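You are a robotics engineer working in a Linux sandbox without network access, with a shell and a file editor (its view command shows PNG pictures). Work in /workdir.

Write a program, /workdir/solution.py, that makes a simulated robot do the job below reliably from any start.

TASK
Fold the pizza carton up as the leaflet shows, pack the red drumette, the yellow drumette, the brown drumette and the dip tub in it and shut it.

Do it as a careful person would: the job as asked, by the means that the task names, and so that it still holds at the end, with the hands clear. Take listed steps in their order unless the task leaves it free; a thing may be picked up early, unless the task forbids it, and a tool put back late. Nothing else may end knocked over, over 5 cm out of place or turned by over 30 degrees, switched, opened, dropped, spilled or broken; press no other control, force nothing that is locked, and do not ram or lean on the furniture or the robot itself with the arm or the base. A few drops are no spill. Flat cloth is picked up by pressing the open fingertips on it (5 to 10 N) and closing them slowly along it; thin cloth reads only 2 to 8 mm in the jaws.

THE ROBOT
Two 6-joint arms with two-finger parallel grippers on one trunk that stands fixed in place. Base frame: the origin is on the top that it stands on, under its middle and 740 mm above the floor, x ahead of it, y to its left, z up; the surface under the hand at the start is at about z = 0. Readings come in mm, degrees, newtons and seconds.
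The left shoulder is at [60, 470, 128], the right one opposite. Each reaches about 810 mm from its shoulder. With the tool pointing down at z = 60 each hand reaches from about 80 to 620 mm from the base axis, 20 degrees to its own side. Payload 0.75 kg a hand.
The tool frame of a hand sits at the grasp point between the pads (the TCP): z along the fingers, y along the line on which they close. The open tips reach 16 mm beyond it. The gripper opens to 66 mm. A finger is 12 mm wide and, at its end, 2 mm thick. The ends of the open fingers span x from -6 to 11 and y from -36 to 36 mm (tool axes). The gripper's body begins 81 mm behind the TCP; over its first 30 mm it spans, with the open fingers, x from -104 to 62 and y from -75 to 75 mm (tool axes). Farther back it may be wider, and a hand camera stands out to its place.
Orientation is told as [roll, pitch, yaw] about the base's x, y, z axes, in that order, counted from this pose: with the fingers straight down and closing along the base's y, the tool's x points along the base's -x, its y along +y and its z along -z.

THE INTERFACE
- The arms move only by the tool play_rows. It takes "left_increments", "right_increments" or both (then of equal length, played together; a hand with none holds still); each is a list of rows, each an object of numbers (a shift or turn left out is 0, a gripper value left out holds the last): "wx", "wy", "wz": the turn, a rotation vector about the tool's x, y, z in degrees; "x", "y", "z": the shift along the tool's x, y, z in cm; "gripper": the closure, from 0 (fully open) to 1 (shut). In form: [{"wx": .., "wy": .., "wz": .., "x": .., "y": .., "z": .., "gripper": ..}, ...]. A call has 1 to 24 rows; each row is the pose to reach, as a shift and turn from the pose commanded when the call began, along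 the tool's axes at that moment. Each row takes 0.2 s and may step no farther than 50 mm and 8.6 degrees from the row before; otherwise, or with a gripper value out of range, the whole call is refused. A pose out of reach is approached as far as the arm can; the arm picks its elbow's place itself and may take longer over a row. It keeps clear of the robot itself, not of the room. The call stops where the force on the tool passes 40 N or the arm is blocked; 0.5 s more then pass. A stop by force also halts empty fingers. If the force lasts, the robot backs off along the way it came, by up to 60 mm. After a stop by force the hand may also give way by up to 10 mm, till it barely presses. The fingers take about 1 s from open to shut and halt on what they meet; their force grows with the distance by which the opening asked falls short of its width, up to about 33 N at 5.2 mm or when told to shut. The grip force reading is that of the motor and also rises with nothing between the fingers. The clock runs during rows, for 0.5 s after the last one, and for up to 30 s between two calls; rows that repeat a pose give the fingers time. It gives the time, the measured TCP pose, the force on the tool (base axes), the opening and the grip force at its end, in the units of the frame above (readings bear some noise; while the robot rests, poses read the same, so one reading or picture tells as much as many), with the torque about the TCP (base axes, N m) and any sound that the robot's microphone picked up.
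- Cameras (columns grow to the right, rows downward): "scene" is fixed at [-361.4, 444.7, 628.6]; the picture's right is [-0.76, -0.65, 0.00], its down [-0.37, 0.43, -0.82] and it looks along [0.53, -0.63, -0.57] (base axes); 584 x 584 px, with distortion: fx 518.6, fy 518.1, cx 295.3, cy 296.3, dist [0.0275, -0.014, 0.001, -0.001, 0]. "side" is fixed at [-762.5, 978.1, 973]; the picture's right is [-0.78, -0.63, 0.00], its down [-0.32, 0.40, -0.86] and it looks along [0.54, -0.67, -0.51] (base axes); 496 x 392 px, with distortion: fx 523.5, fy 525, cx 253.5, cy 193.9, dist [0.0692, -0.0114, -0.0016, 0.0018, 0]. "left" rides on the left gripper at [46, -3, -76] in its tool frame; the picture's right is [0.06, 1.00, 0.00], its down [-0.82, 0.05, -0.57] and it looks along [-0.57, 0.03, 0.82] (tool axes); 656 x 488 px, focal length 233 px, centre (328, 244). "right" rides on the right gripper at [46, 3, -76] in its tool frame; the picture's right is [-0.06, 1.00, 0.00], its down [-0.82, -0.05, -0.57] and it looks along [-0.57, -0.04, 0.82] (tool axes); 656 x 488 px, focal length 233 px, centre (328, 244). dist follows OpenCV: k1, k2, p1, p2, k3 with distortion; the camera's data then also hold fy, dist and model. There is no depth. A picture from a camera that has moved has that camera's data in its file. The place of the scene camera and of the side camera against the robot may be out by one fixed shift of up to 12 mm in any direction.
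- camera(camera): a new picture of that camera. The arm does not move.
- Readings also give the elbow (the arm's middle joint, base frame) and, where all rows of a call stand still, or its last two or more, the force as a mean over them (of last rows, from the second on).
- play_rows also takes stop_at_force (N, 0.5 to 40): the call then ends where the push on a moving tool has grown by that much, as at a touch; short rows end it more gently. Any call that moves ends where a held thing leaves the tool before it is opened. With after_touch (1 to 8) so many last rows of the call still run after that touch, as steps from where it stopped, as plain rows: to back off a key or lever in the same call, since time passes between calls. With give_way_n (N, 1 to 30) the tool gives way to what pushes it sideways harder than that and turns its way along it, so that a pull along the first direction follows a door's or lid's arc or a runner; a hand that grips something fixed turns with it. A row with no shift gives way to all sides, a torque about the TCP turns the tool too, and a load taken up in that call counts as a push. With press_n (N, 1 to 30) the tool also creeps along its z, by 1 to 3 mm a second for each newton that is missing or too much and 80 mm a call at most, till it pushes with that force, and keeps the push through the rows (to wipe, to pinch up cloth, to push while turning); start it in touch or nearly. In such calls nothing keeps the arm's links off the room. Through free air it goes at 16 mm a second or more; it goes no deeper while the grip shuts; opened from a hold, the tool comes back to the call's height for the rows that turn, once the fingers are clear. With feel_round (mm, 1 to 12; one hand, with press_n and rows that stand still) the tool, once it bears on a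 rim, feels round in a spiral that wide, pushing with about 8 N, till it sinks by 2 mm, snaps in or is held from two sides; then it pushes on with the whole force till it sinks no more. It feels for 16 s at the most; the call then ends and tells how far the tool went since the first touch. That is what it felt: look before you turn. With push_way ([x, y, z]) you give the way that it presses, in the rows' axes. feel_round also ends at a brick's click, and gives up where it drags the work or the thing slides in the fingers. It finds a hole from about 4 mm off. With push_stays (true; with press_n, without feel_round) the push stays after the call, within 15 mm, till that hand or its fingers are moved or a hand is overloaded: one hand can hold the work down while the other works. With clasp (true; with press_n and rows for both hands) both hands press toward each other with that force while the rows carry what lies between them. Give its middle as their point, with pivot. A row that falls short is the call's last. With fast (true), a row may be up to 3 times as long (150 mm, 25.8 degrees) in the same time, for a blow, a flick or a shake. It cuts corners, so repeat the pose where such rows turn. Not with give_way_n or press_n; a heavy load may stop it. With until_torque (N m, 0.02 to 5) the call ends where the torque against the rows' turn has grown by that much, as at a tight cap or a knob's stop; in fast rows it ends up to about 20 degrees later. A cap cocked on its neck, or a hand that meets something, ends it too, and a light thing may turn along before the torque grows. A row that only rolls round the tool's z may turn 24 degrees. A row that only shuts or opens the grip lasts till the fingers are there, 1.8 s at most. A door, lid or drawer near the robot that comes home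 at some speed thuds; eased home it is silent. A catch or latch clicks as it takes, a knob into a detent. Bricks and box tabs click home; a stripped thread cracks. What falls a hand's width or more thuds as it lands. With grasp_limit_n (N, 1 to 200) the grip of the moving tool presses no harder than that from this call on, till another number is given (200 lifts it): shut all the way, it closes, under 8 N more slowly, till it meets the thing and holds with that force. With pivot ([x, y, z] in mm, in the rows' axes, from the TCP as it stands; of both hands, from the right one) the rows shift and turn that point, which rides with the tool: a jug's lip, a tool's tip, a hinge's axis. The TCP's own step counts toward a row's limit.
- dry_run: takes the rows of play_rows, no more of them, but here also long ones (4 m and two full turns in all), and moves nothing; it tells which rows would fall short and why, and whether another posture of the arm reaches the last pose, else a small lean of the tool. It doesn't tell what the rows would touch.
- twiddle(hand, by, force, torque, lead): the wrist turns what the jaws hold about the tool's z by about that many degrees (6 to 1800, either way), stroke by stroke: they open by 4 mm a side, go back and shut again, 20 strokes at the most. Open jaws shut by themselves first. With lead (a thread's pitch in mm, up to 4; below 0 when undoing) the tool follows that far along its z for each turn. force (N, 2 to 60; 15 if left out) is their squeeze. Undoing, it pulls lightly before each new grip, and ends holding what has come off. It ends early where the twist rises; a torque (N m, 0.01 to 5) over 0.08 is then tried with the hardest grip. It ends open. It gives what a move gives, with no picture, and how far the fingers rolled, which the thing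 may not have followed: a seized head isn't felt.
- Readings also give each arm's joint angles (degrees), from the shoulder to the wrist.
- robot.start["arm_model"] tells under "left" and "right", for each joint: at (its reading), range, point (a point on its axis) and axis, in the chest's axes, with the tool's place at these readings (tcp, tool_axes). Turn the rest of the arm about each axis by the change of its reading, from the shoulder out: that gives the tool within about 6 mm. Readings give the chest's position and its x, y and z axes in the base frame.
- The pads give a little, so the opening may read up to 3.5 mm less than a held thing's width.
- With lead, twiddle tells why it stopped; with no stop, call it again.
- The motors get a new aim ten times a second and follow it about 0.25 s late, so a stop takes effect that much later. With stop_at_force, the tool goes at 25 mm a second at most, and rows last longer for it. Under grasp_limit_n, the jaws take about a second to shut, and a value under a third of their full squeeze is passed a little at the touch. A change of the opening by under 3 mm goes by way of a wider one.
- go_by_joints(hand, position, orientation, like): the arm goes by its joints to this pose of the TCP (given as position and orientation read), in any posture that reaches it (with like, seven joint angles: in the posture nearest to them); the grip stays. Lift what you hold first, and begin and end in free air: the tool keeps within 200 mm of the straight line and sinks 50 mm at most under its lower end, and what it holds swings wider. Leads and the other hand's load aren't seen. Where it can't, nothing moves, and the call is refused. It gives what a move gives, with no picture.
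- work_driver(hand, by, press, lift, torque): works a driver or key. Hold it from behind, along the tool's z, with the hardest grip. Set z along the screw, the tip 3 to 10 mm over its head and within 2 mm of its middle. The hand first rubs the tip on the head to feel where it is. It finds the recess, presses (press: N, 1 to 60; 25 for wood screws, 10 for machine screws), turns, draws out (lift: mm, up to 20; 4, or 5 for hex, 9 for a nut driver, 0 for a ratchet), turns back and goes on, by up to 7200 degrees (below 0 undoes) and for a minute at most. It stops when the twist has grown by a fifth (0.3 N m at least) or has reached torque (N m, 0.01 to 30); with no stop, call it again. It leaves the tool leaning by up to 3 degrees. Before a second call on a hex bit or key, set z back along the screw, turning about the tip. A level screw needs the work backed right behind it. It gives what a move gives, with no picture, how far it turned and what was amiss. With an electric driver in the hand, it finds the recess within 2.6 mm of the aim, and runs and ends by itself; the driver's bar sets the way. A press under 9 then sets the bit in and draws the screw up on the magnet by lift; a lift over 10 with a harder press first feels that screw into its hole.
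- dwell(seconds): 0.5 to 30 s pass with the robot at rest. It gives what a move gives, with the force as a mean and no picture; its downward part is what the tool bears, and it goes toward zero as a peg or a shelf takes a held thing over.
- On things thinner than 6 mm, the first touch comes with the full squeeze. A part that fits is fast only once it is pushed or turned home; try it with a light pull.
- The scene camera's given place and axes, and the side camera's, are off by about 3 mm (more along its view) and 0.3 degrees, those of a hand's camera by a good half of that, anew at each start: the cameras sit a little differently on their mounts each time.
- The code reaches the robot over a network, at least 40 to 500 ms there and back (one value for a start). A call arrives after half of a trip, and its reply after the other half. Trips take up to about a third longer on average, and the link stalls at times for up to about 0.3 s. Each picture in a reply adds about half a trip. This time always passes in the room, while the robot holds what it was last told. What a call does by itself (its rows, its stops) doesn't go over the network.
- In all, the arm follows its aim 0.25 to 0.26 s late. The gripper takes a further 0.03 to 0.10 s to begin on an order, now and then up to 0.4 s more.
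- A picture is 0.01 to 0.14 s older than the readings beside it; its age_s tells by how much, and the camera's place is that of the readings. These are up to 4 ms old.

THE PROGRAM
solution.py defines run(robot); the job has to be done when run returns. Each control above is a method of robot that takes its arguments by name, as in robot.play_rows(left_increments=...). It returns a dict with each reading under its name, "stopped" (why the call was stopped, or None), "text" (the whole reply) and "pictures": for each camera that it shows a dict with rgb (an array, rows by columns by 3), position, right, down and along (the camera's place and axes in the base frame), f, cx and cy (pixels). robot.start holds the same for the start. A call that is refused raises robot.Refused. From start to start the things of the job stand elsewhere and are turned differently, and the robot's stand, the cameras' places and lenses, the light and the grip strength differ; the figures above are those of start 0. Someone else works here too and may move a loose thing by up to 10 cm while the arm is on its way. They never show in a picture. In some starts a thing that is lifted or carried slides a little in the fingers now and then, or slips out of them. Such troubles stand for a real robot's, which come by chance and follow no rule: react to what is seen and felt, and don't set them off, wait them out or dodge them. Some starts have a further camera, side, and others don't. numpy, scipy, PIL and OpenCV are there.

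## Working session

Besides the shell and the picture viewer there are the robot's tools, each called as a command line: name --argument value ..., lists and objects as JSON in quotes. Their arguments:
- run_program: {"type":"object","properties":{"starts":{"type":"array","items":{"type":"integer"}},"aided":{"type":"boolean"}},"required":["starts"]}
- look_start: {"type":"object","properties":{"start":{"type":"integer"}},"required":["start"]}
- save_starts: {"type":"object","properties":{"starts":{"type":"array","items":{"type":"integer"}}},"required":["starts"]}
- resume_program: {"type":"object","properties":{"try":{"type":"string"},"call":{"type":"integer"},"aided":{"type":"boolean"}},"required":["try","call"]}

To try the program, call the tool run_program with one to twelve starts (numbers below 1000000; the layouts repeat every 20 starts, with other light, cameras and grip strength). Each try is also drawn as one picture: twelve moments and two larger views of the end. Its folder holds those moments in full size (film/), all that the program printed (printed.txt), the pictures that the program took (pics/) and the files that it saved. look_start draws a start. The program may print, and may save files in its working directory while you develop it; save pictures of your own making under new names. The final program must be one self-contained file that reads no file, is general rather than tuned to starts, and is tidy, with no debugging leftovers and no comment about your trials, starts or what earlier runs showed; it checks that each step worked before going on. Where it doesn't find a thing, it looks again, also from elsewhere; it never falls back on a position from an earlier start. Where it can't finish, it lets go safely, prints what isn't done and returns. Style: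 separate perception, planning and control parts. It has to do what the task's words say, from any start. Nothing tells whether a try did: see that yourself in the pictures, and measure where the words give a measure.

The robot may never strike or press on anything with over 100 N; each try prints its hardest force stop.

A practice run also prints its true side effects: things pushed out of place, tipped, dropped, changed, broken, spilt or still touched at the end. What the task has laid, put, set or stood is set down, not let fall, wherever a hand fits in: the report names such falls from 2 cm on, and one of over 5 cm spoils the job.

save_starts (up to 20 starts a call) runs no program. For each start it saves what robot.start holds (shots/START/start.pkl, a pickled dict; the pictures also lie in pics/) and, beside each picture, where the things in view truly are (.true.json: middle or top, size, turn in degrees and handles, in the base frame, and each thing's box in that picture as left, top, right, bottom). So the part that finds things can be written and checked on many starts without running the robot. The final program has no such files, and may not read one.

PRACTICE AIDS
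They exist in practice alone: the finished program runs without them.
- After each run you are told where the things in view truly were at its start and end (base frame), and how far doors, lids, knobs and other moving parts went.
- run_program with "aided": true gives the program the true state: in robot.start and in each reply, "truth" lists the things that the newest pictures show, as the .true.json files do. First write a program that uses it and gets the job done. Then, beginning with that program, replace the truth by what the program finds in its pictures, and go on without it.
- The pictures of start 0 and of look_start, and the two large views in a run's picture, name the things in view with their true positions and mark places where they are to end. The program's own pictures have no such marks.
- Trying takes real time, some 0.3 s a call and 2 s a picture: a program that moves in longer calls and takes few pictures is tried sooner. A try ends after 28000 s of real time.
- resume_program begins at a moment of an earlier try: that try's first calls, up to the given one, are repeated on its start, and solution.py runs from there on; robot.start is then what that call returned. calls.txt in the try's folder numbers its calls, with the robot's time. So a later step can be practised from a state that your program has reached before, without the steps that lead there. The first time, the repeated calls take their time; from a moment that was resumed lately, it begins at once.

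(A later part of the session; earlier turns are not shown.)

```bash
cd /workdir && cat p/c_v_things.py; grep -n "DISH_FLOOR\|SHAPES\|def dish_solid" -A3 p/b_model.py p/d_room.py | head -80; cat mont.py
```

```text
# ======================================================================================
# Perception: the loose things, from their outlines and colours
# ======================================================================================

TUB = "dip tub"
DRUMETTES = ("red drumette", "yellow drumette", "brown drumette")
DISH_FLOOR = 4.0
LEAFLET_SIZE, LEAFLET_RIDGE = (420, 193, 265), 55.0
AROUND = np.arange(0, 360, 22.5)


def _club(*sections):
    return np.vstack([np.c_[np.full(len(AROUND), x), radius * cos(AROUND), 14 + 0.77 * radius * sin(AROUND)] for x, radius in sections])


def _disc(radius, *heights):
    return np.vstack([np.c_[radius * cos(AROUND), radius * sin(AROUND), np.full(len(AROUND), z)] for z in heights])


def _corners(xs, ys, z):
    return np.array(list(itertools.product(xs, ys, [z])), float)


# Each thing as convex parts in its own frame, with their colours; a later part covers an earlier one.
SHAPES = {name: [(_club((-41, 3), (-38, 10), (-32, 15.5), (-22, 18), (-10, 16.5), (19, 7.5)), name),
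                 (_club((15, 7), (34, 8.2), (40.5, 5.5)), name)] for name in DRUMETTES}
SHAPES[TUB] = [(np.vstack([_disc(19.5, 0), _disc(24, 28)]), "grey"), (_disc(26, 28, 33), "blue"), (_disc(20.5, 33), "white")]
SHAPES["dish"] = [(np.vstack([_disc(14, 11) + corner for corner in _corners((-48.5, 48.5), (-86, 86), 0)]), "dish")]
SHAPES["leaflet"] = [(_corners((-210, 210), (-96, 96), 5), "leaflet"),
                     (np.vstack([_corners((-210, 210), [-96], 0), _corners((-210, 210), [LEAFLET_RIDGE], 265)]), "leaflet")]
ON_ITS_SIDE = pose((16, 0, 19), turn(Z, 180) @ turn(Y, 77))
STANCES = {**dict.fromkeys(DRUMETTES, [pose(DISH_FLOOR * Z)]), TUB: [pose(), ON_ITS_SIDE], "dish": [pose()]}
FACE_AREA = {**dict.fromkeys(DRUMETTES, 2000), TUB: 2100, "dish": 25000}


def colour_map(view, colour):
    """1 where a pixel has a colour, -1 where it hasn't, 0 where that can't be told."""
    def above(layer, level, width):
        return np.clip((layer - level) / width, -1, 1)

    light, red, yellow = view.light, view.redness, view.warmth - view.redness
    if colour in ("dish", "leaflet"):
        pale = ndimage.binary_fill_holes(~view.brown & ~view.robot)
        for name in DRUMETTES if colour == "dish" else ():
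            pale |= view.colours(name) > 0
        return np.where(pale, view.on_table, -1.0 * view.brown)
    match = np.min({
        "red drumette": lambda: [above(red, 0.62, 0.12)],
        "yellow drumette": lambda: [above(yellow, 0.45, 0.1), above(light, -1.3, 0.2)],
        "brown drumette": lambda: [above(red - np.maximum(yellow, 0), 0.13, 0.08), above(-red, -0.72, 0.1), above(-light, 0.45, 0.15),
                                   above(light, -2.2, 0.2)],
        "blue": lambda: [above(-red, 0.28, 0.06), above(light, -1.4, 0.2)],
        "grey": lambda: [above(-view.warmth, 0.14, 0.08), above(red, -0.28, 0.06), above(light, -1.2, 0.2)],
        "white": lambda: [above(-view.warmth, 0.25, 0.08), above(light, -0.3, 0.15)],
    }[colour](), 0)
    return np.where(view.robot & (match < 0), 0, match) * {"blue": 1.5, "grey": 0.2}.get(colour, 1)


def thing_scores(views, name, poses):
    """For each pose of a thing: the sum of the right colours within its outlines, and the most that it could be."""
    sums = np.zeros((2, len(poses)))
    for view in views:
        frames, shrink = inv(view.camera()) @ poses, 3 if name == "leaflet" else 1
        points = [apply(frames, part) for part, _ in SHAPES[name]]
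        maps = [view.colours(colour)[shrink // 2::shrink, shrink // 2::shrink] for _, colour in SHAPES[name]]
        outlines = [(view.pixels(np.maximum(part, [-np.inf, -np.inf, 16])) + 0.5) / shrink - 0.5 for part in points]
        every, from_below = np.concatenate(outlines, 1), inv(frames)[:, 2, 3] < 33
        lows, highs = (np.clip(corner, 0, maps[0].shape[::-1]).astype(int) for corner in (every.min(1), every.max(1) + 2))
        for i in np.nonzero((highs > lows).all(1) & (points[0][..., 2].max(1) > 40))[0]:
            window = np.s_[lows[i, 1]:highs[i, 1], lows[i, 0]:highs[i, 0]]
            labels = np.zeros(maps[0][window].shape, np.uint8)
            parts = list(enumerate(outlines, 1))
            for label, outline in parts[1::-1] if from_below[i] else parts:
                cv2.fillConvexPoly(labels, cv2.convexHull((8 * (outline[i] - lows[i])).astype(np.int32)), label, shift=3)
            for label, colours in enumerate(maps, 1):
                values = colours[window][labels == label]
                sums[:, i] += values.sum(), np.abs(values).sum()
    return sums


def fit_thing(views, name, guesses, stance=pose()):
    """Improves the best of the guessed places: (pose, share of its outlines that has the right colour, their area)."""
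    def poses(places):
        return flat_pose(places) @ stance

    def scores(places):
        return thing_scores(views, name, poses(places))

    free = [1, 1, name != TUB or stance[2, 2] < 1]  # an upright tub looks the same however it is turned
    ways = np.vstack([np.zeros(3), np.eye(3), -np.eye(3)]) * free * [1, 1, {"leaflet": 0.4, "dish": 0.7}.get(name, 2)]
    fits, guesses = [], guesses[np.argsort(-scores(guesses)[0])]
    for place in np.vstack([guesses[:3], guesses[cos(guesses[:, 2] - guesses[0, 2]) < -0.5][:2]]) * free:
        step = 16.0 if name in ("leaflet", "dish") else 6.0
        while step > 0.5:
            best = scores(place + step * ways)[0].argmax()
            place, step = place + step * ways[best], step if best else step / 2
        fits.append(place)
    sums = scores(np.array(fits))
    best = sums[0].argmax()
    return poses(fits[best]), 0.5 + 0.5 * sums[0, best] / max(sums[1, best], 1), sums[1, best]


def colour_spots(view, colour, height):
    """Where the strongest patches of a colour lie over the table."""
    patches = cv2.GaussianBlur(np.maximum(view.colours(colour), 0) * view.on_table, (0, 0), 8)
    rows, columns = np.nonzero((patches == ndimage.maximum_filter(patches, 15)) & (patches > 0.02))
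    return view.on_plane(np.c_[columns, rows][np.argsort(-patches[rows, columns])[:6]], height)


def places_around(spots, *radii):
    """Places in rings round each spot, turned in all ways."""
    return (spots[:, None] * [1, 1, 0] + np.vstack([np.c_[_disc(radius, 0)[:, :2], AROUND] for radius in radii])).reshape(-1, 3)


def sight_thing(views, name, spots, in_passing=False):
    """The best sighting of a small thing or of the dish, near these spots or wherever its colour shows; or None.
    In passing, only a thing counts that stands upright and in plain view."""
    sightings = []
    for view in views:
        guesses = [*spots] if name == "dish" else [*spots, *colour_spots(view, *(("blue", 33) if name == TUB else (name, 18)))]
        for rank, stance in enumerate(STANCES[name][:1 if in_passing else 2] if guesses else []):
            found, share, area = fit_thing([view], name, places_around(np.array(guesses), *((-10, 2, 14, 26) if rank else [14])), stance)
            full = FACE_AREA[name] * (view.picture["f"] / norm(view.camera()[:3, 3] - found[:3, 3])) ** 2
            if share > {"dish": 0.8, TUB: 0.7}.get(name, 0.6) and area > max((0.7 if in_passing else 0.45 if rank else 0.25) * full, 60):
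                sightings.append(((share - 0.5) * area * 0.85 ** rank, found))
    return max(sightings, key=lambda sighting: sighting[0])[1] if sightings else None


def leaflet_places():
    """Places all over the table at which the leaflet shows its face to the robot."""
    places = np.array(list(itertools.product(range(100, 700, 50), range(-500, 501, 50), range(0, 360, 15))), float)
    return places[cos(places[:, 2] + 90 - atan2(places[:, 1], places[:, 0])) > 0.2]


def blank_places(view, count):
    """The places at which the flat blank's outline best parts card from wood, which is redder."""
    cell, pad = 8.0, 46
    x, y = (np.arange(low - pad * cell, high + pad * cell, cell) for low, high in TABLE.T)
    points = np.stack(np.meshgrid(x, y, [CARD], indexing="ij"), -1).reshape(-1, 3)
    brown = view.brown.astype(np.float32)
    smooth = cv2.GaussianBlur(np.dstack([view.layers[..., 1] * brown, brown]), (0, 0), 2.0)
    tint, cover = sample(smooth, view.pixels(apply(inv(view.camera()), points))).reshape(len(x), len(y), 2).transpose(2, 0, 1)
    tint = sliding_window_view(np.where(cover > 0.8, tint, np.nan), (len(x) - 2 * pad, len(y) - 2 * pad))
    outer = panel_at(MARK_MIDDLE[:, :2] - 11 * MARK_INWARD[:, :2]) < 0
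    yaws, scores = np.arange(0, 360, 3), []
    for yaw in yaws:
        inside, outside = (np.rint(apply(flat_pose([0, 0, yaw]), (MARK_MIDDLE + far * MARK_INWARD)[outer]) / cell).astype(int).T + pad for far in (10, -10))
        scores.append(np.nansum(np.tanh((tint[outside[0], outside[1]] - tint[inside[0], inside[1]]) / 0.025), 0))
    scores = np.array(scores)
    peaks = np.argwhere(scores == ndimage.maximum_filter(scores, 7, mode="wrap"))
    turns, rows, columns = peaks[np.argsort(-scores[tuple(peaks.T)])[:count]].T
    return np.c_[x[rows + pad], y[columns + pad], yaws[turns]]
p/d_room.py:45:def dish_solid(dish):
p/d_room.py-46-    """The dish, as high as the drumettes in it."""
p/d_room.py-47-    return block(place_of(dish), (125, 200, 34))
p/d_room.py-48-
import sys
from PIL import Image, ImageDraw
def mont(files,out,cols=2,scale=1.0):
    ims=[Image.open(f).convert('RGB') for f in files]
    w=int(max(i.width for i in ims)*scale); h=int(max(i.height for i in ims)*scale)
    rows=(len(ims)+cols-1)//cols
    W=Image.new('RGB',(w*cols,h*rows))
    for k,(im,f) in enumerate(zip(ims,files)):
        im=im.resize((int(im.width*scale),int(im.height*scale)),Image.LANCZOS)
        ImageDraw.Draw(im).text((3,3),f.split('/')[-1][:-4],fill=(255,255,0))
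        W.paste(im,(w*(k%cols),h*(k//cols)))
    W.save(out)
if __name__=='__main__':
    mont(sys.argv[3:],'/workdir/tmp/m.png',int(sys.argv[1]),float(sys.argv[2]))
```

```bash
cd /workdir && P=runs/104_start206/pics; python3 mont.py 3 0.9 $P/047_left.png $P/066_left.png $P/573_left.png $P/591_left.png $P/593_left.png $P/597_left.png $P/598_scene.png $P/601_left.png $P/605_left.png
```

```text
(no output)
```

View /workdir/tmp/m.png

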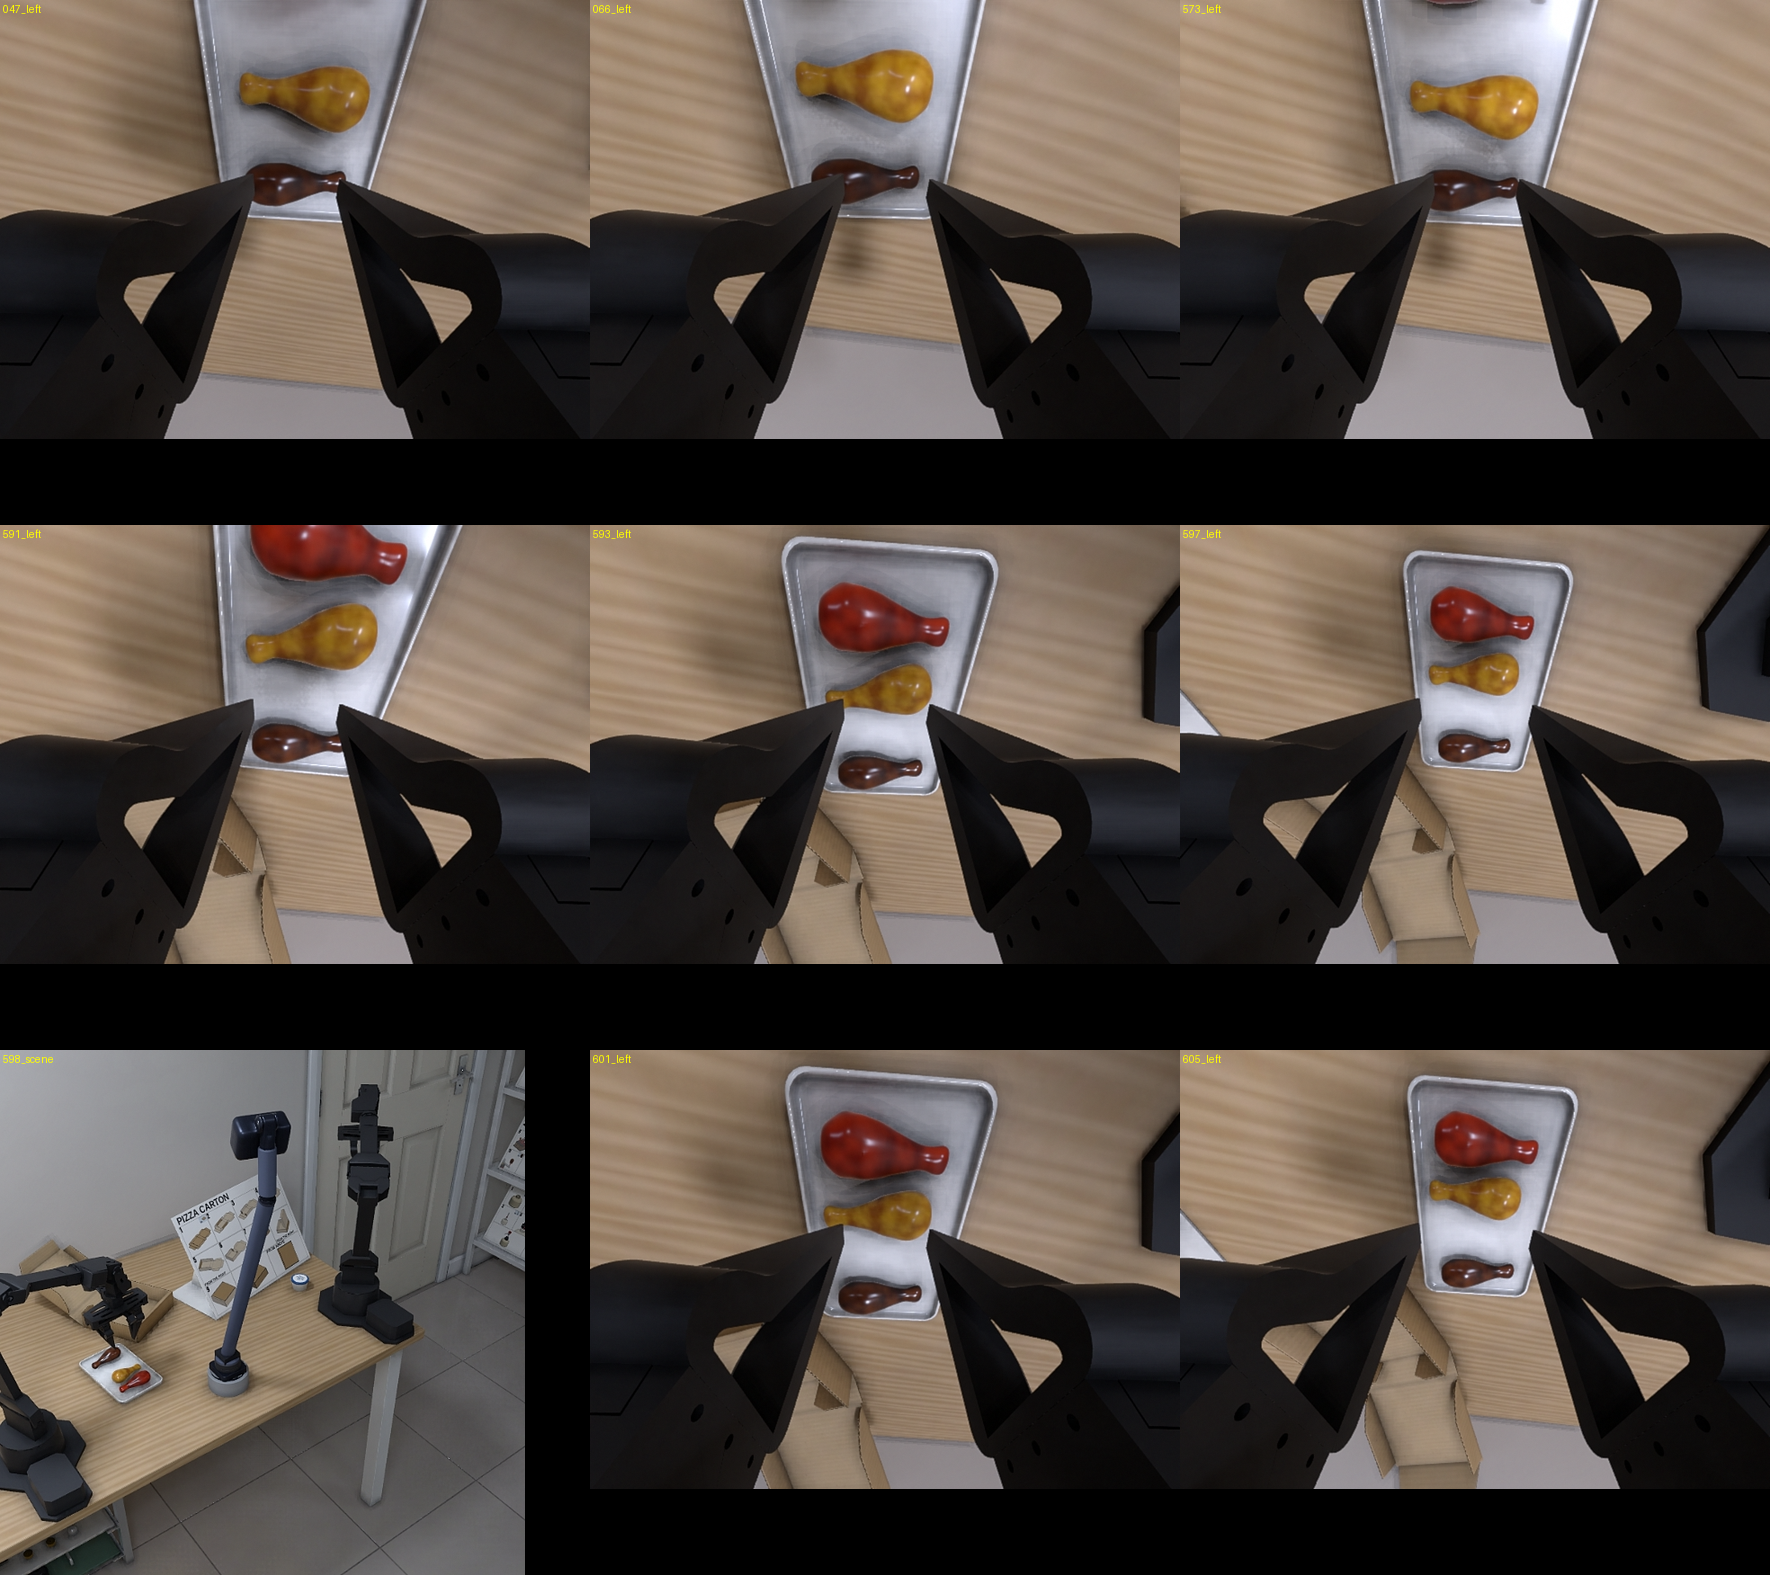

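```bash
cd /workdir && cat p/dev.py exp/full.py mk2.sh ed.py; cat tr.py; ls runs/103_start148; grep -n -i "dish" runs/103_start148/log.txt | head -20
```

```text
# ---------------------------------------------------------------- dev
import pickle,base64,traceback,time,sys
T_BEGIN=time.time(); CAP=1950
TRACE=open('trace.pkl','wb')
LOG=open('log.txt','w')
def log(*a): _print(*a,file=LOG,flush=True,end='; ')
_print=print
def print(*a,**k): log('PRINT',str(a[0]).replace('the force on the tool passed its limit at','force').split('(the readings')[0][:90])
def f1(v): return '['+' '.join(f'{x:.1f}' for x in v)+']'
def f0(v): return '['+' '.join(f'{x:.0f}'.replace('-0','0') if abs(x)<.5 else f'{x:.0f}' for x in v)+']'
SHORT={'left side':'LS','right side':'RS','left front ear':'LFE','right front ear':'RFE','left back ear':'LBE','right back ear':'RBE','front wall':'FW','wall top':'WT','inner wall':'IW','back wall':'BW','lid':'LID','flap':'FL','left wing':'LW','right wing':'RW'}
TRUE={k:'pizza carton '+{'flap':'lid flap','left wing':'left lid wing','right wing':'right lid wing'}.get(k,k) for k in SHORT}
def short(n): return SHORT.get(n,n[:3])
class Spy:
    """robot wrapper that keeps the newest truth and counts calls"""
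    def __init__(s,robot,n=0):
        s.r=robot; s.start=robot.start; s.Refused=robot.Refused; s.th={}; s.n=n; s.now={}; s.keep(robot.start)
    def keep(s,r):
        t={t['name']:t for t in r.get('truth') or []}; s.now.update(t); s.th.update(t); return r
    def __getattr__(s,k):
        def call(**a):
            if k!='camera': s.now={}
            if time.time()-T_BEGIN>CAP: raise RuntimeError('cap')
            r=getattr(s.r,k)(**a); s.n+=1
            extra={k:str(v)[:70] for k,v in r.items() if k not in('text','truth','pictures','time_s','stopped') and not k.startswith(('left_','right_','chest','left joints','right joints','stops so','stopped in')) and v}
            if extra: log('!',s.n,*extra.values())
            s.keep(r)
            if k=='play_rows' and s.job: s.trace(r,a)
            return r
        return call
    job=None
    def trace(s,r,a):
        w=s.job; e=w.estimate; t=s.now.get('pizza carton'); Ci=inv(e.carton); f=sys._getframe(); who=[]
        while f:
            if f.f_code.co_name not in('trace','call','_call','_play','move','<lambda>'): who.append(f.f_code.co_name)
            f=f.f_back
        H={h:dict(tip=apply(Ci@e.tool(h,read_joints(r,h)),FINGERTIP),goal=apply(Ci@w.arms.goal(h),FINGERTIP),F=Ci[:3,:3]@r[h+'_wrist_force'],o=r[h+'_opening'],g=r[h+'_gripper_force'],p=w.arms.arm[h].push,moved=h+'_increments' in a,q=read_joints(r,h)) for h in HANDS}
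        pickle.dump(dict(n=s.n,who=who[:2],H=H,stopped=r['stopped'],est=e.place,place=s.place() if t else None,tilt=t and t['tilt'],angles={SHORT[k]:s.now[v]['now'] for k,v in TRUE.items() if v in s.now}),TRACE); TRACE.flush()
    def angles(s): return {k:s.th[v]['now'] for k,v in TRUE.items() if v in s.th}
    def place(s):
        t=s.th.get('pizza carton'); return np.array([*t['centre'][:2],t['yaw']],float) if t else None
    def tr(s):
        t=s.now.get('pizza carton'); o=''
        if t: o+=f"C{f0(t['centre'])} y{t['yaw']%360:.0f} "+(f"t{t['tilt']} " if t['tilt'] else '')
        return o+' '.join(f"{SHORT[k]}{s.now[v]['now']:.0f}" for k,v in TRUE.items() if v in s.now and abs(s.now[v]['now'])>1.5)
class DevEyes(Eyes):
    said=None
    def record(s,what,pre):
        r=s.robot; pics={v.name:{**v.picture,'rgb':cv2.imencode('.png',v.picture['rgb'])[1].tobytes()} for v in s.views}; a=s.job.arms
        pickle.dump(dict(n=r.n,what=what,pics=pics,pre=pre,x=s.estimate.x.copy(),mount=s.estimate.mount,place=r.place(),angles=r.angles(),live=list(r.now),seen=dict(s.things),
            things={n:t for n,t in r.th.items() if 'carton' not in n},q={h:a.joints(h) for h in HANDS}),open(f'rec_{r.n:04d}.pkl','wb'))
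    def check(s,*hands):
        e=s.estimate; r=s.robot; pre=(e.x.copy(),e.cov.copy(),s.before,set(s.unsure),s.handled); t0=time.process_time()
        try: super().check(*hands)
        finally: s.record('check',pre)
        A=e.angles(); T={k:v for k,v in r.angles().items() if TRUE[k] in r.now}; o=[]; s.said=s.said or dict.fromkeys(A,0)
        for k,a in A.items():
            bad=k in T and abs(T[k]-a)>6 and not(k in FRONT[1:] and a>60)
            if abs(a-s.said[k])>7 or bad: o.append(f'{SHORT[k]}{a:.0f}'+(f'({T[k]:.0f})' if bad else '')+'?'*(k in s.unsure)); s.said[k]=a
        if 'pizza carton' in r.now:
            d=e.place-r.place(); d[2]=wrap(d[2])
            if norm(d[:2])>9 or abs(d[2])>2.5: o.append('err'+f0(d))
        d=e.place-pre[0][e.PLACE]
        if norm(d[:2])>22 or abs(d[2])>7: o.append('surprise'+f0(d))
        q=match_quality(s.views,e.x)
        if q<1.0: o.append(f'q{q:.1f}')
        if time.process_time()-t0>25: o.append(f'{time.process_time()-t0:.0f}s')
        if o: log(r.n,*o)
        s.job.dump()
    def spot(s,hand,name,*others):
        try: super().spot(hand,name,*others)
        finally: s.record(name,None)
        log(s.robot.n,s.tell(name))
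    def tell(s,name):
        t=s.robot.th.get('oblong dish' if name=='dish' else name); p=place_of(s.things[name]@pose(17*Z*(name==TUB)))
        if not t: return name[:3]+'@'+f0(p)
        d=p-[*t['centre'][:2],t['yaw']]; d[2]=0 if name==TUB else wrap(2*d[2])/2 if name=='dish' else wrap(d[2])
        return name[:3]+'(lying)'*bool(s.things[name][2,2]<.9)+(f0(d) if norm(d)>5 else '')+(f" tilt{t['tilt']}" if t['tilt'] and t['tilt']>8 else '')
class DevJob(Job):
    def dump(s):
        a=s.arms; reply={k:v for k,v in a.reply.items() if k not in('pictures','truth','text')}; e=s.eyes
        st=(a.robot.n,s.estimate.__dict__,{h:x.__dict__ for h,x in a.arm.items()},reply,a.robot.th,[x.name for x in s.done],s.dish_way,s.parked,a.clicks,e.things,e.packed,e.unsure,s.held)
        open(f'state_{a.robot.n}.txt','w').write(base64.b64encode(pickle.dumps(st)).decode())
    def state(s,h):
        Ci=inv(s.estimate.carton); T=s.arms.tool(h); G=s.arms.goal(h); rd=lambda k:s.arms.reading(h,k)
        return f"{h[0].upper()}{f0(apply(Ci@T,FINGERTIP))} e{f0(Ci[:3,:3]@(T[:3,3]-G[:3,3]))} F{f0(Ci[:3,:3]@rd('wrist_force'))} o{rd('opening')} g{rd('gripper_force'):.0f}"
def make_job(robot,state):
    spy=Spy(robot); room=Room()
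    if state is None: est=Estimate(robot.start); arms=Arms(spy,est); eyes=DevEyes(spy,est,room); w=DevJob(arms,eyes,room)
    else:
        est=Estimate.__new__(Estimate); arms=Arms.__new__(Arms); arms.robot=spy; arms.estimate=est; arms.arm={}
        spy.n,est.__dict__,arm,arms.reply,th,names,home,parked,arms.clicks,things,packed,unsure,held=pickle.loads(base64.b64decode(state)); spy.th={**th,**spy.th}; est.__dict__.setdefault('first_cov',np.diag(np.r_[Estimate.ARM_SPREAD*2,np.ones(23)]**2))
        for h in HANDS: arms.arm[h]=Arm.__new__(Arm); arms.arm[h].__dict__=arm[h]
        eyes=DevEyes(spy,est,room); w=DevJob(arms,eyes,room); eyes.things,eyes.packed,eyes.unsure,w.held,w.dish_way,w.parked=things,packed if isinstance(packed,dict) else {n:inv(est.carton)@things[n] for n in packed},unsure,held,home if isinstance(home,list) else [],parked; eyes.locked=arms.clicks>0; w.presses=int('tabs' in names)
        for n in SOLIDS:
            if n not in packed and not(held and held[0]==n): room.set(n,SOLIDS[n](things[n]))
        st={x.name:x for g in w.planner.groups for x in g}; w.done=[st[n] for n in names]
    eyes.job=spy.job=w; plan0=Planner.plan; said=[None]
    def plan(*a):
        p=plan0(*a)
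        t='none' if p is None else f">{f0(p.way[-1])}" if len(p.way)>1 else f"{p.option.hand[0]}{str(p.option.how if not isinstance(p.option.how,tuple) else [x for x in p.option.how if np.isscalar(x)]).replace(' ','')}{short(p.helper.how) if p.helper and isinstance(p.helper.how,str) else ''}"
        if t!=said[0]: log(t+(f' {p.ease:.2f}' if p and p.ease<.7 else ''))
        said[0]=t; return p
    Planner.plan=plan
    return w
def fine(w,n=1,least=3):
    mv=w.move
    def move(h,steps,**k):
        if len(steps)<least: return mv(h,steps,**k)
        for i in range(0,len(steps),n): mv(h,steps[i:i+n],**k)
    w.move=move
def guarded(w,body):
    t0=time.time()
    try: body()
    except Trouble as t: log('END',t)
    except Exception: log(traceback.format_exc()[-900:])
    log('done',[short(x.name) for x in w.done][-1:],w.arms.robot.n,f'{time.time()-t0:.0f}s cpu {time.process_time():.0f}')
def run(robot):
    w=make_job(robot,STATE)
    def body():
        if not STATE:
            w.survey(); log(*[w.eyes.tell(n) for n in w.eyes.things]); w.dump(); w.make_room()
        w.work(); w.withdraw()
    guarded(w,body)
#!/bin/bash
# mk2.sh exp.py [statefile]
cd /workdir
{ cat p/[a-z]_*.py p/dev.py
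if [ -n "$2" ]; then echo "STATE='$(cat $2)'"; else echo "STATE=None"; fi; cat $1; } > solution.py; python3 -m py_compile solution.py
def sub(f,a,b,n=1):
    s=open('/workdir/p/'+f).read(); assert s.count(a)>=1,(f,a); open('/workdir/p/'+f,'w').write(s.replace(a,b,n))
def between(f,a,b,new):
    s=open('/workdir/p/'+f).read(); i=s.index(a); j=s.index(b,i) if b else len(s); open('/workdir/p/'+f,'w').write(s[:i]+new+s[j:])
# tr.py run lo hi keys [b]
import sys,pickle,glob,numpy as np
def f0(v): return '['+' '.join(str(int(round(x))) for x in v)+']'
def trace(run):
    f=open(sorted(glob.glob(f'/workdir/runs/{run}*/trace.pkl'))[-1],'rb')
    while True:
        try: yield pickle.load(f)
        except Exception: return
def line(t,keys,both=False):
    o=f"{t['n']} {t['who'][0][:6]} "
    for h,d in t['H'].items():
        if d['moved']: o+=f"{h[0].upper()}{f0(d['tip'])} e{f0(d['tip']-d['goal'])} F{f0(d['F'])} o{d['o']:.0f}"+(f" p{d['p']:.0f} " if d['p'] else ' ')
        elif both: o+=f"{h[0]}F{f0(d['F'])} "
    if t['place'] is not None:
        d=t['place']-t['est']; d[2]=(d[2]+180)%360-180; a=np.radians(t['est'][2]); d[:2]=d[0]*np.cos(a)+d[1]*np.sin(a),d[1]*np.cos(a)-d[0]*np.sin(a)
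        o+='C'+f0(d)+(f" t{t['tilt']:.0f}" if t['tilt'] and t['tilt']>1 else '')+' '
    return o+' '.join(f"{k}{t['angles'][k]:.0f}" for k in keys if k in t['angles'])+(' STOP' if t['stopped'] else '')
if __name__=='__main__':
    for t in trace(sys.argv[1]):
        if int(sys.argv[2])<=t['n']<=int(sys.argv[3]) and t['who'][0]!='follow': print(line(t,sys.argv[4].split(','),len(sys.argv)>5))
calls.txt
film
film.png
log.txt
pics
printed.txt
rec_0006.pkl
rec_0008.pkl
rec_0010.pkl
rec_0017.pkl
rec_0019.pkl
rec_0021.pkl
rec_0028.pkl
rec_0030.pkl
rec_0051.pkl
rec_0055.pkl
rec_0066.pkl
rec_0068.pkl
rec_0076.pkl
rec_0078.pkl
rec_0090.pkl
rec_0092.pkl
rec_0106.pkl
rec_0110.pkl
rec_0123.pkl
rec_0125.pkl
rec_0135.pkl
rec_0137.pkl
rec_0147.pkl
rec_0150.pkl
rec_0157.pkl
rec_0159.pkl
rec_0164.pkl
rec_0167.pkl
rec_0178.pkl
rec_0181.pkl
rec_0192.pkl
rec_0194.pkl
rec_0204.pkl
rec_0206.pkl
rec_0213.pkl
rec_0217.pkl
rec_0222.pkl
rec_0227.pkl
rec_0232.pkl
rec_0237.pkl
rec_0241.pkl
rec_0246.pkl
rec_0251.pkl
rec_0254.pkl
rec_0259.pkl
rec_0268.pkl
rec_0271.pkl
rec_0276.pkl
rec_0294.pkl
rec_0297.pkl
rec_0304.pkl
rec_0307.pkl
rec_0313.pkl
rec_0317.pkl
rec_0322.pkl
rec_0327.pkl
rec_0330.pkl
rec_0335.pkl
rec_0340.pkl
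rec_0343.pkl
rec_0357.pkl
rec_0359.pkl
rec_0370.pkl
rec_0372.pkl
rec_0383.pkl
rec_0385.pkl
rec_0392.pkl
rec_0394.pkl
rec_0406.pkl
rec_0408.pkl
rec_0422.pkl
rec_0424.pkl
rec_0435.pkl
rec_0437.pkl
rec_0447.pkl
rec_0449.pkl
rec_0457.pkl
rec_0459.pkl
rec_0473.pkl
rec_0475.pkl
rec_0481.pkl
rec_0484.pkl
rec_0490.pkl
rec_0495.pkl
rec_0500.pkl
rec_0504.pkl
rec_0516.pkl
rec_0518.pkl
rec_0529.pkl
rec_0531.pkl
rec_0543.pkl
rec_0545.pkl
rec_0552.pkl
rec_0554.pkl
rec_0559.pkl
rec_0563.pkl
rec_0567.pkl
rec_0574.pkl
rec_0578.pkl
rec_0584.pkl
rec_0586.pkl
rec_0605.pkl
rec_0607.pkl
rec_0613.pkl
rec_0615.pkl
rec_0620.pkl
rec_0622.pkl
rec_0624.pkl
rec_0626.pkl
rec_0631.pkl
rec_0634.pkl
rec_0636.pkl
rec_0638.pkl
rec_0643.pkl
rec_0646.pkl
rec_0650.pkl
rec_0652.pkl
rec_0657.pkl
rec_0660.pkl
rec_0664.pkl
rec_0669.pkl
rec_0672.pkl
rec_0674.pkl
rec_0680.pkl
rec_0683.pkl
rec_0685.pkl
rec_0690.pkl
rec_0694.pkl
rec_0702.pkl
rec_0715.pkl
solution.py
state_10.txt
state_106.txt
state_110.txt
state_123.txt
state_125.txt
state_135.txt
state_137.txt
state_147.txt
state_15.txt
state_150.txt
state_157.txt
state_159.txt
state_164.txt
state_167.txt
state_178.txt
state_181.txt
state_192.txt
state_194.txt
state_204.txt
state_206.txt
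state_213.txt
state_217.txt
state_222.txt
state_227.txt
state_232.txt
state_237.txt
state_241.txt
state_246.txt
state_251.txt
state_254.txt
state_259.txt
state_268.txt
state_271.txt
state_276.txt
state_294.txt
state_297.txt
state_304.txt
state_307.txt
state_313.txt
state_317.txt
state_322.txt
state_327.txt
state_330.txt
state_335.txt
state_340.txt
state_343.txt
state_357.txt
state_359.txt
state_370.txt
state_372.txt
state_383.txt
state_385.txt
state_392.txt
state_394.txt
state_406.txt
state_408.txt
state_422.txt
state_424.txt
state_435.txt
state_437.txt
state_447.txt
state_449.txt
state_457.txt
state_459.txt
state_473.txt
state_475.txt
state_481.txt
state_484.txt
state_490.txt
state_495.txt
state_500.txt
state_504.txt
state_516.txt
state_518.txt
state_529.txt
state_531.txt
state_543.txt
state_545.txt
state_55.txt
state_552.txt
state_554.txt
state_559.txt
state_563.txt
state_567.txt
state_574.txt
state_578.txt
state_584.txt
state_6.txt
state_615.txt
state_620.txt
state_631.txt
state_643.txt
state_657.txt
state_66.txt
state_664.txt
state_669.txt
state_68.txt
state_680.txt
state_685.txt
state_690.txt
state_694.txt
state_702.txt
state_715.txt
state_76.txt
state_78.txt
state_8.txt
state_90.txt
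state_92.txt
trace.pkl
```

```bash
cd /workdir && cat p/a_geo.py p/d_room.py
```

```text
"""Folds the pizza carton, packs the three drumettes and the dip tub in it and shuts it.

Parts: geometry, models (arm and carton), perception, planning, control, skills, the job.
Lengths are in mm, angles in degrees, forces in N; poses are 4x4 matrices.
"""
import contextlib
import functools
import itertools
import math
import re
from typing import Callable, NamedTuple

import cv2
import numpy as np
from numpy.lib.stride_tricks import sliding_window_view
from scipy import ndimage, sparse
from scipy.sparse import csgraph
from scipy.spatial import cKDTree
from scipy.spatial.distance import cdist
from scipy.spatial.transform import Rotation

# ======================================================================================
# Geometry
# ======================================================================================

inv = np.linalg.inv
norm = np.linalg.norm
X, Y, Z = np.eye(3)


def sin(deg):
    return np.sin(np.radians(deg))


def cos(deg):
    return np.cos(np.radians(deg))


def atan2(y, x):
    return np.degrees(np.arctan2(y, x))


def wrap(deg):
    return (deg + 180.0) % 360.0 - 180.0


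def turn(axis, deg):
    """Rotation matrix about an axis; an array of angles gives an array of matrices."""
    k = np.asarray(axis, float) / norm(axis)
    cross = np.array([[0, -k[2], k[1]], [k[2], 0, -k[0]], [-k[1], k[0], 0]])
    deg = np.asarray(deg, float)[..., None, None]
    return np.eye(3) + sin(deg) * cross + (1 - cos(deg)) * cross @ cross


def rotvec(rot):
    return Rotation.from_matrix(rot).as_rotvec(degrees=True)


def from_rotvec(vec):
    return Rotation.from_rotvec(vec, degrees=True).as_matrix()


def pose(point=(0, 0, 0), rot=np.eye(3)):
    point = np.asarray(point, float)
    out = np.zeros(np.broadcast_shapes(point.shape[:-1], rot.shape[:-2]) + (4, 4))
    out[..., :3, :3], out[..., :3, 3], out[..., 3, 3] = rot, point, 1
    return out


def flat_pose(place):
    """Pose of a thing on the table from its (x, y, yaw)."""
    place = np.asarray(place, float)
    return pose(place * [1, 1, 0], turn(Z, place[..., 2]))


def place_of(frame):
    return np.array([*frame[:2, 3], atan2(frame[1, 0], frame[0, 0])])


def apply(frame, points):
    points = np.asarray(points, float)
    if points.ndim == 1:
        return frame[..., :3, :3] @ points + frame[..., :3, 3]
    return points @ np.swapaxes(frame[..., :3, :3], -1, -2) + frame[..., None, :3, 3]


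def shifted(frame, shift):
    return pose(shift) @ frame


def blend(a, b, share):
    rot = a[:3, :3] @ from_rotvec(rotvec(a[:3, :3].T @ b[:3, :3]) * share)
    return pose(a[:3, 3] + (b[:3, 3] - a[:3, 3]) * share, rot)


class Trouble(Exception):
    """A step did not work out."""



# ======================================================================================
# Planning: room for the carton and the arms
# ======================================================================================
# A solid is a function of x, y and z that gives the distance from it.


def upright(outside, top):
    def gap(x, y, z):
        out, above = outside(x, y), z - top
        return np.hypot(np.maximum(out, 0), np.maximum(above, 0)) + np.minimum(np.maximum(out, above), 0)
    return gap


def post(middle, radius, top):
    return upright(lambda x, y: np.hypot(x - middle[0], y - middle[1]) - radius, top)


def block(place, size):
    def outside(x, y):
        x, y = x - place[0], y - place[1]
        along = np.abs(x * cos(place[2]) + y * sin(place[2])) - size[0] / 2
        across = np.abs(y * cos(place[2]) - x * sin(place[2])) - size[1] / 2
        return np.hypot(np.maximum(along, 0), np.maximum(across, 0)) + np.minimum(np.maximum(along, across), 0)
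    return upright(outside, size[2])


def ball_track(start, way, radius):
    """What a ball sweeps on a level way."""
    def gap(x, y, z):
        x, y = x - start[0], y - start[1]
        share = np.clip((x * way[0] + y * way[1]) / (way @ way), 0, 1)
        return np.hypot(np.hypot(x - share * way[0], y - share * way[1]), z - start[2]) - radius
    return gap


def leaflet_solid(leaflet):
    """A block whose face slopes back, along its y, from its foot to its ridge."""
    box, (_, depth, height) = block(place_of(leaflet), LEAFLET_SIZE), LEAFLET_SIZE
    normal = leaflet[:3, :3] @ [0, -height, depth / 2 + LEAFLET_RIDGE] / np.hypot(depth / 2 + LEAFLET_RIDGE, height)
    foot = apply(leaflet, [0, -depth / 2, 0])
    return lambda x, y, z: np.maximum(box(x, y, z), normal[0] * x + normal[1] * y + normal[2] * z - normal @ foot)


def dish_solid(dish):
    """The dish, as high as the drumettes in it."""
    return block(place_of(dish), (125, 200, 34))


SOLIDS = {"leaflet": leaflet_solid, "dish": dish_solid, TUB: lambda tub: post(apply(tub, 17 * Z), 27, 34 + tub[2, 3])}
TRUNK = [post((0, 0), 52, 45), post((0, 0), 36, 100), post((0, 0), 20, 900)]
ARM_FEET = [solid for at in SHOULDER.values()
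            for solid in (post(at, 108, 75), post(at, 62, 170), block((-50, at[1], 0), (190, 204, 75)))]
TABLE_EDGE = -45.0
JOINT_SWEEP = np.array([1, 1, 1, 1 / 3, 1 / 3, 1 / 3])  # how much room a joint's turn takes
AT_EASE = {"joint": 12.0, "reach": 22.0, "gap": 16.0, "apart": 28.0}


def ball_gap(a, b, in_step=False):
    """Least gap between two rows of sets of balls: between any two sets, or between those that go together."""
    (middles_a, radii_a), (middles_b, radii_b) = a, b
    if in_step:
        return min(ball_gap((one, radii_a), (other, radii_b)) for one, other in zip(middles_a, middles_b))
    apart = cdist(middles_a.reshape(-1, 3), middles_b.reshape(-1, 3)).reshape(-1, len(radii_a), middles_b.size // 3)
    return ((apart.min(0) - radii_a[:, None]).min(0).reshape(-1, len(radii_b)) - radii_b).min()


class Room:
    """The things on the table that the carton and the arms have to keep clear of, as tables of distances."""

    LOW, CELL, CELLS = np.array([-400, -820, 0]), 5.0, np.array([261, 321, 66])

    def __init__(self):
        self.things, self._joined = {}, {}
        self.set("robot", *TRUNK, *ARM_FEET)
        self.things["robot"][:2] = 99  # flat card slides under the robot's feet

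    def set(self, name, *solids):
        """Puts a thing into the room; without solids, takes it out."""
        x, y, z = (low + self.CELL * np.arange(count) for low, count in zip(self.LOW, self.CELLS))
        table = np.full((len(z), len(x), len(y)), 99, np.int8)
        for solid, layers in itertools.product(solids, np.array_split(np.arange(len(z)), 11)):
            table[layers] = np.clip(np.rint(solid(x[:, None], y, z[layers, None, None])), -99, table[layers])
        self.things[name], self._joined = table, {}

    def _table(self, but):
        names = frozenset(self.things).difference(but)
        if names not in self._joined:
            self._joined[names] = functools.reduce(np.minimum, map(self.things.get, names))
        return self._joined[names]

    def _cells(self, points):
        x, y, z = np.moveaxis(np.clip(np.rint((points - self.LOW) / self.CELL).astype(int), 0, self.CELLS - 1), -1, 0)
        return z, x, y

    def gap(self, points, but=()):
        return self._table(but)[self._cells(points)].astype(float)

    def carton_gap(self, places, points, but=()):
        return self.gap(apply(flat_pose(places), points), but).min(-1)

    def lattice_gaps(self, lattice, points, but=()):
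        """The same for all places of a lattice (x, y, yaw) whose steps are three cells."""
        windows = sliding_window_view(self._table(but), [3 * count - 2 for count in lattice.shape[:2]], (1, 2))[..., ::3, ::3]
        return np.stack([windows[self._cells(apply(corner, points))].min(0) for corner in flat_pose(lattice[0, 0])], -1).ravel()

    def ease(self, hand, tools, but=()):
        """1 where an arm takes a row of poses with room to spare; under 0 where it can't."""
        ease = np.full(len(tools), -1.0)
        wrists = tools[..., :3, 3] - HAND_LENGTH * tools[..., :3, 2]
        spare = UPPER_ARM + FOREARM - 4 - norm(wrists - SHOULDER[hand], axis=-1).max(-1)
        some = np.nonzero(spare > 0)[0]
        q = joints_for(hand, tools[some])
        free = np.minimum(joint_margin(q).min(-1) / AT_EASE["joint"], np.minimum(spare[some] / AT_EASE["reach"], 1.0))
        able = (free > 0) & (np.abs(np.diff(q, axis=-2)).max((-1, -2), initial=0) < 120)
        some = some[able]
        middles, radii = arm_balls(hand, tools[some], q[able])
        gaps = (self.gap(middles, but) - radii).min((-1, -2), initial=99)
        over_table = middles[..., :2, 0].min((-1, -2), initial=99) - TABLE_EDGE
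        tips = apply(tools[some], FINGERTIP)  # near its own foot an arm is too stiff to press with care
        supple = np.clip((norm(tips[..., :2] - SHOULDER[hand][:2], axis=-1) - 160) / 70 + (tips[..., 2] > 5), 0.4, 1).min(-1, initial=1)
        ease[some] = np.min([free[able], supple, np.minimum(gaps, over_table) / AT_EASE["gap"]], 0)
        return ease

    def route(self, hand, start, goal, balls):
        """Joint angles that lead an arm from start to goal, clear of everything and of these balls. It is the shortest
        way through a net of stops, whose links are checked as they come into question."""
        def gap(a, b):
            qs = np.linspace(a, b, int(np.abs((b - a) * JOINT_SWEEP).max() / 2) + 2)
            middles, radii = arm_balls(hand, tool_pose(hand, qs), qs)
            return min((np.minimum(self.gap(middles), middles[..., 2]) - radii).min(), ball_gap((middles, radii), balls))

        ends = min(gap(start, start), gap(goal, goal))
        if gap(start, goal) >= min(25.0, ends - 4):
            return [goal]
        shifts = np.array(list(itertools.product((-90, 0, 90), (-110, 0, 110), (50, 120, 200))))
        stops = joints_for(hand, pose(shifts)[:, None] @ tool_pose(hand, np.linspace(start, goal, 4))).reshape(-1, 6)
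        tucked = [[q[0], *posture, q[5]] for q in np.linspace(start, goal, 3) for posture in ([-10, 75, 0, 60], [-35, 85, 0, 90])]
        stops = np.vstack([start, goal, stops[joint_margin(stops) > 4], tucked])
        lengths = cdist(stops * JOINT_SWEEP, stops * JOINT_SWEEP) + 8
        own = np.array([gap(stop, stop) for stop in stops])
        gaps, checked = np.minimum.outer(own, own), set()
        for wanted in (min(25.0, ends - 4), min(12.0, ends - 4), min(4.0, ends - 7)):
            for _ in range(150):
                before, way = csgraph.dijkstra(lengths * (gaps >= wanted), indices=1, return_predecessors=True)[1], [0]
                while before[way[-1]] >= 0:
                    way.append(before[way[-1]])
                for i, j in set(zip(way, way[1:])) - checked:
                    gaps[i, j] = gaps[j, i] = gap(stops[i], stops[j])
                    checked.add((i, j))
                if len(way) == 1:
                    break
                if gaps[way[:-1], way[1:]].min() >= wanted:
                    return stops[way[1:]]
        raise Trouble(f"no free way for the {hand} hand")
```

```bash
cd /workdir && python3 tr.py 103_start148 30 51 BW | cut -c1-90; python3 tr.py 103_start148 586 606 BW | cut -c1-90
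```

```text
31 land L[-105 -330 6] e[0 1 2] F[-1 3 15] o40 p5 C[3 -1 0] 
32 rest_o L[-105 -330 4] e[1 1 0] F[-2 7 9] o40 p9 C[3 -1 0] 
33 bear L[-105 -330 4] e[1 1 0] F[-3 7 9] o40 p13 C[3 -1 0] 
34 bear L[-105 -330 4] e[1 1 0] F[-2 9 13] o40 p16 C[3 -1 0] 
35 drag L[-117 -343 4] e[7 2 0] F[4 8 12] o39 p18 C[3 -1 0] 
36 drag L[-143 -363 4] e[9 3 0] F[4 10 12] o38 p21 C[3 -1 0] 
37 drag L[-171 -384 4] e[10 4 0] F[5 9 13] o38 p23 C[3 -1 0] 
38 drag L[-198 -405 4] e[11 5 0] F[5 7 18] o38 p25 C[3 -1 0] 
39 drag L[-228 -426 4] e[10 5 0] F[7 6 18] o38 p24 C[3 -1 0] 
40 drag L[-255 -447 4] e[10 6 0] F[10 3 22] o38 p23 C[3 -1 0] 
41 drag L[-283 -467 4] e[11 8 0] F[9 2 18] o39 p19 C[3 -1 0] 
42 drag L[-313 -488 4] e[9 8 0] F[10 2 19] o39 p18 C[3 -1 0] 
43 drag L[-343 -510 4] e[7 8 0] F[10 3 17] o39 p16 C[3 -1 0] 
44 drag L[-371 -531 4] e[8 9 0] F[10 3 16] o39 p16 C[3 -1 0] 
45 drag L[-399 -551 4] e[8 10 0] F[9 3 17] o39 p15 C[3 -1 0] 
46 drag L[-429 -573 4] e[6 10 0] F[12 3 17] o38 p15 C[3 -1 0] 
47 drag L[-448 -587 4] e[6 10 0] F[11 2 17] o39 p15 C[3 -1 0] 
48 drag L[-468 -601 4] e[5 10 0] F[10 3 17] o39 p14 C[3 -1 0] 
49 drag L[-486 -614 4] e[6 12 0] F[13 3 16] o38 p13 C[3 -1 0] 
50 rise L[-489 -628 72] e[3 -2 -2] F[1 1 -3] o40 C[3 -1 0] 
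587 land L[-234 244 5] e[0 0 1] F[-2 -2 10] o40 p5 C[0 3 -1] BW28
588 rest_o L[-234 244 4] e[0 0 0] F[2 2 11] o40 p9 C[0 3 -1] BW28
589 bear L[-234 244 4] e[0 0 0] F[2 1 14] o40 p11 C[0 3 -1] BW28
590 drag L[-236 225 4] e[-5 5 0] F[4 8 7] o39 p13 C[0 3 -1] BW28
591 drag L[-235 191 4] e[-6 7 0] F[4 10 10] o39 p18 C[0 3 -1] BW28
592 drag L[-233 158 4] e[-7 9 0] F[4 9 14] o38 p21 C[0 3 -1] BW28
593 drag L[-229 121 4] e[-7 8 0] F[4 10 13] o38 p22 C[0 3 -1] BW28
594 drag L[-227 88 4] e[-7 10 0] F[3 9 15] o38 p24 C[0 3 -1] BW28
595 drag L[-222 53 4] e[-5 11 0] F[3 10 16] o39 p25 C[0 3 -1] BW28
596 drag L[-220 16 4] e[-6 9 0] F[4 9 15] o39 p25 C[0 3 -1] BW28
597 drag L[-216 -18 4] e[-5 11 0] F[2 9 17] o39 p25 C[0 3 -1] BW28
598 drag L[-211 -55 4] e[-3 10 0] F[4 9 18] o38 p25 C[0 3 -1] BW28
599 drag L[-207 -91 4] e[-2 9 0] F[-1 6 11] o39 p23 C[0 3 -1] BW28
600 drag L[-204 -121 4] e[-2 14 0] F[-6 10 24] o38 p26 C[0 3 -1] BW28
601 drag L[-200 -158 4] e[-1 13 0] F[-5 10 21] o38 p21 C[0 3 -1] BW28
602 drag L[-196 -194 4] e[0 13 0] F[-5 10 19] o38 p18 C[0 3 -1] BW28
603 drag L[-193 -217 4] e[1 13 0] F[-5 9 18] o39 p16 C[0 3 -1] BW28
604 rise L[-195 -229 70] e[-1 2 -4] F[0 0 -3] o40 C[0 3 -1] BW28
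```

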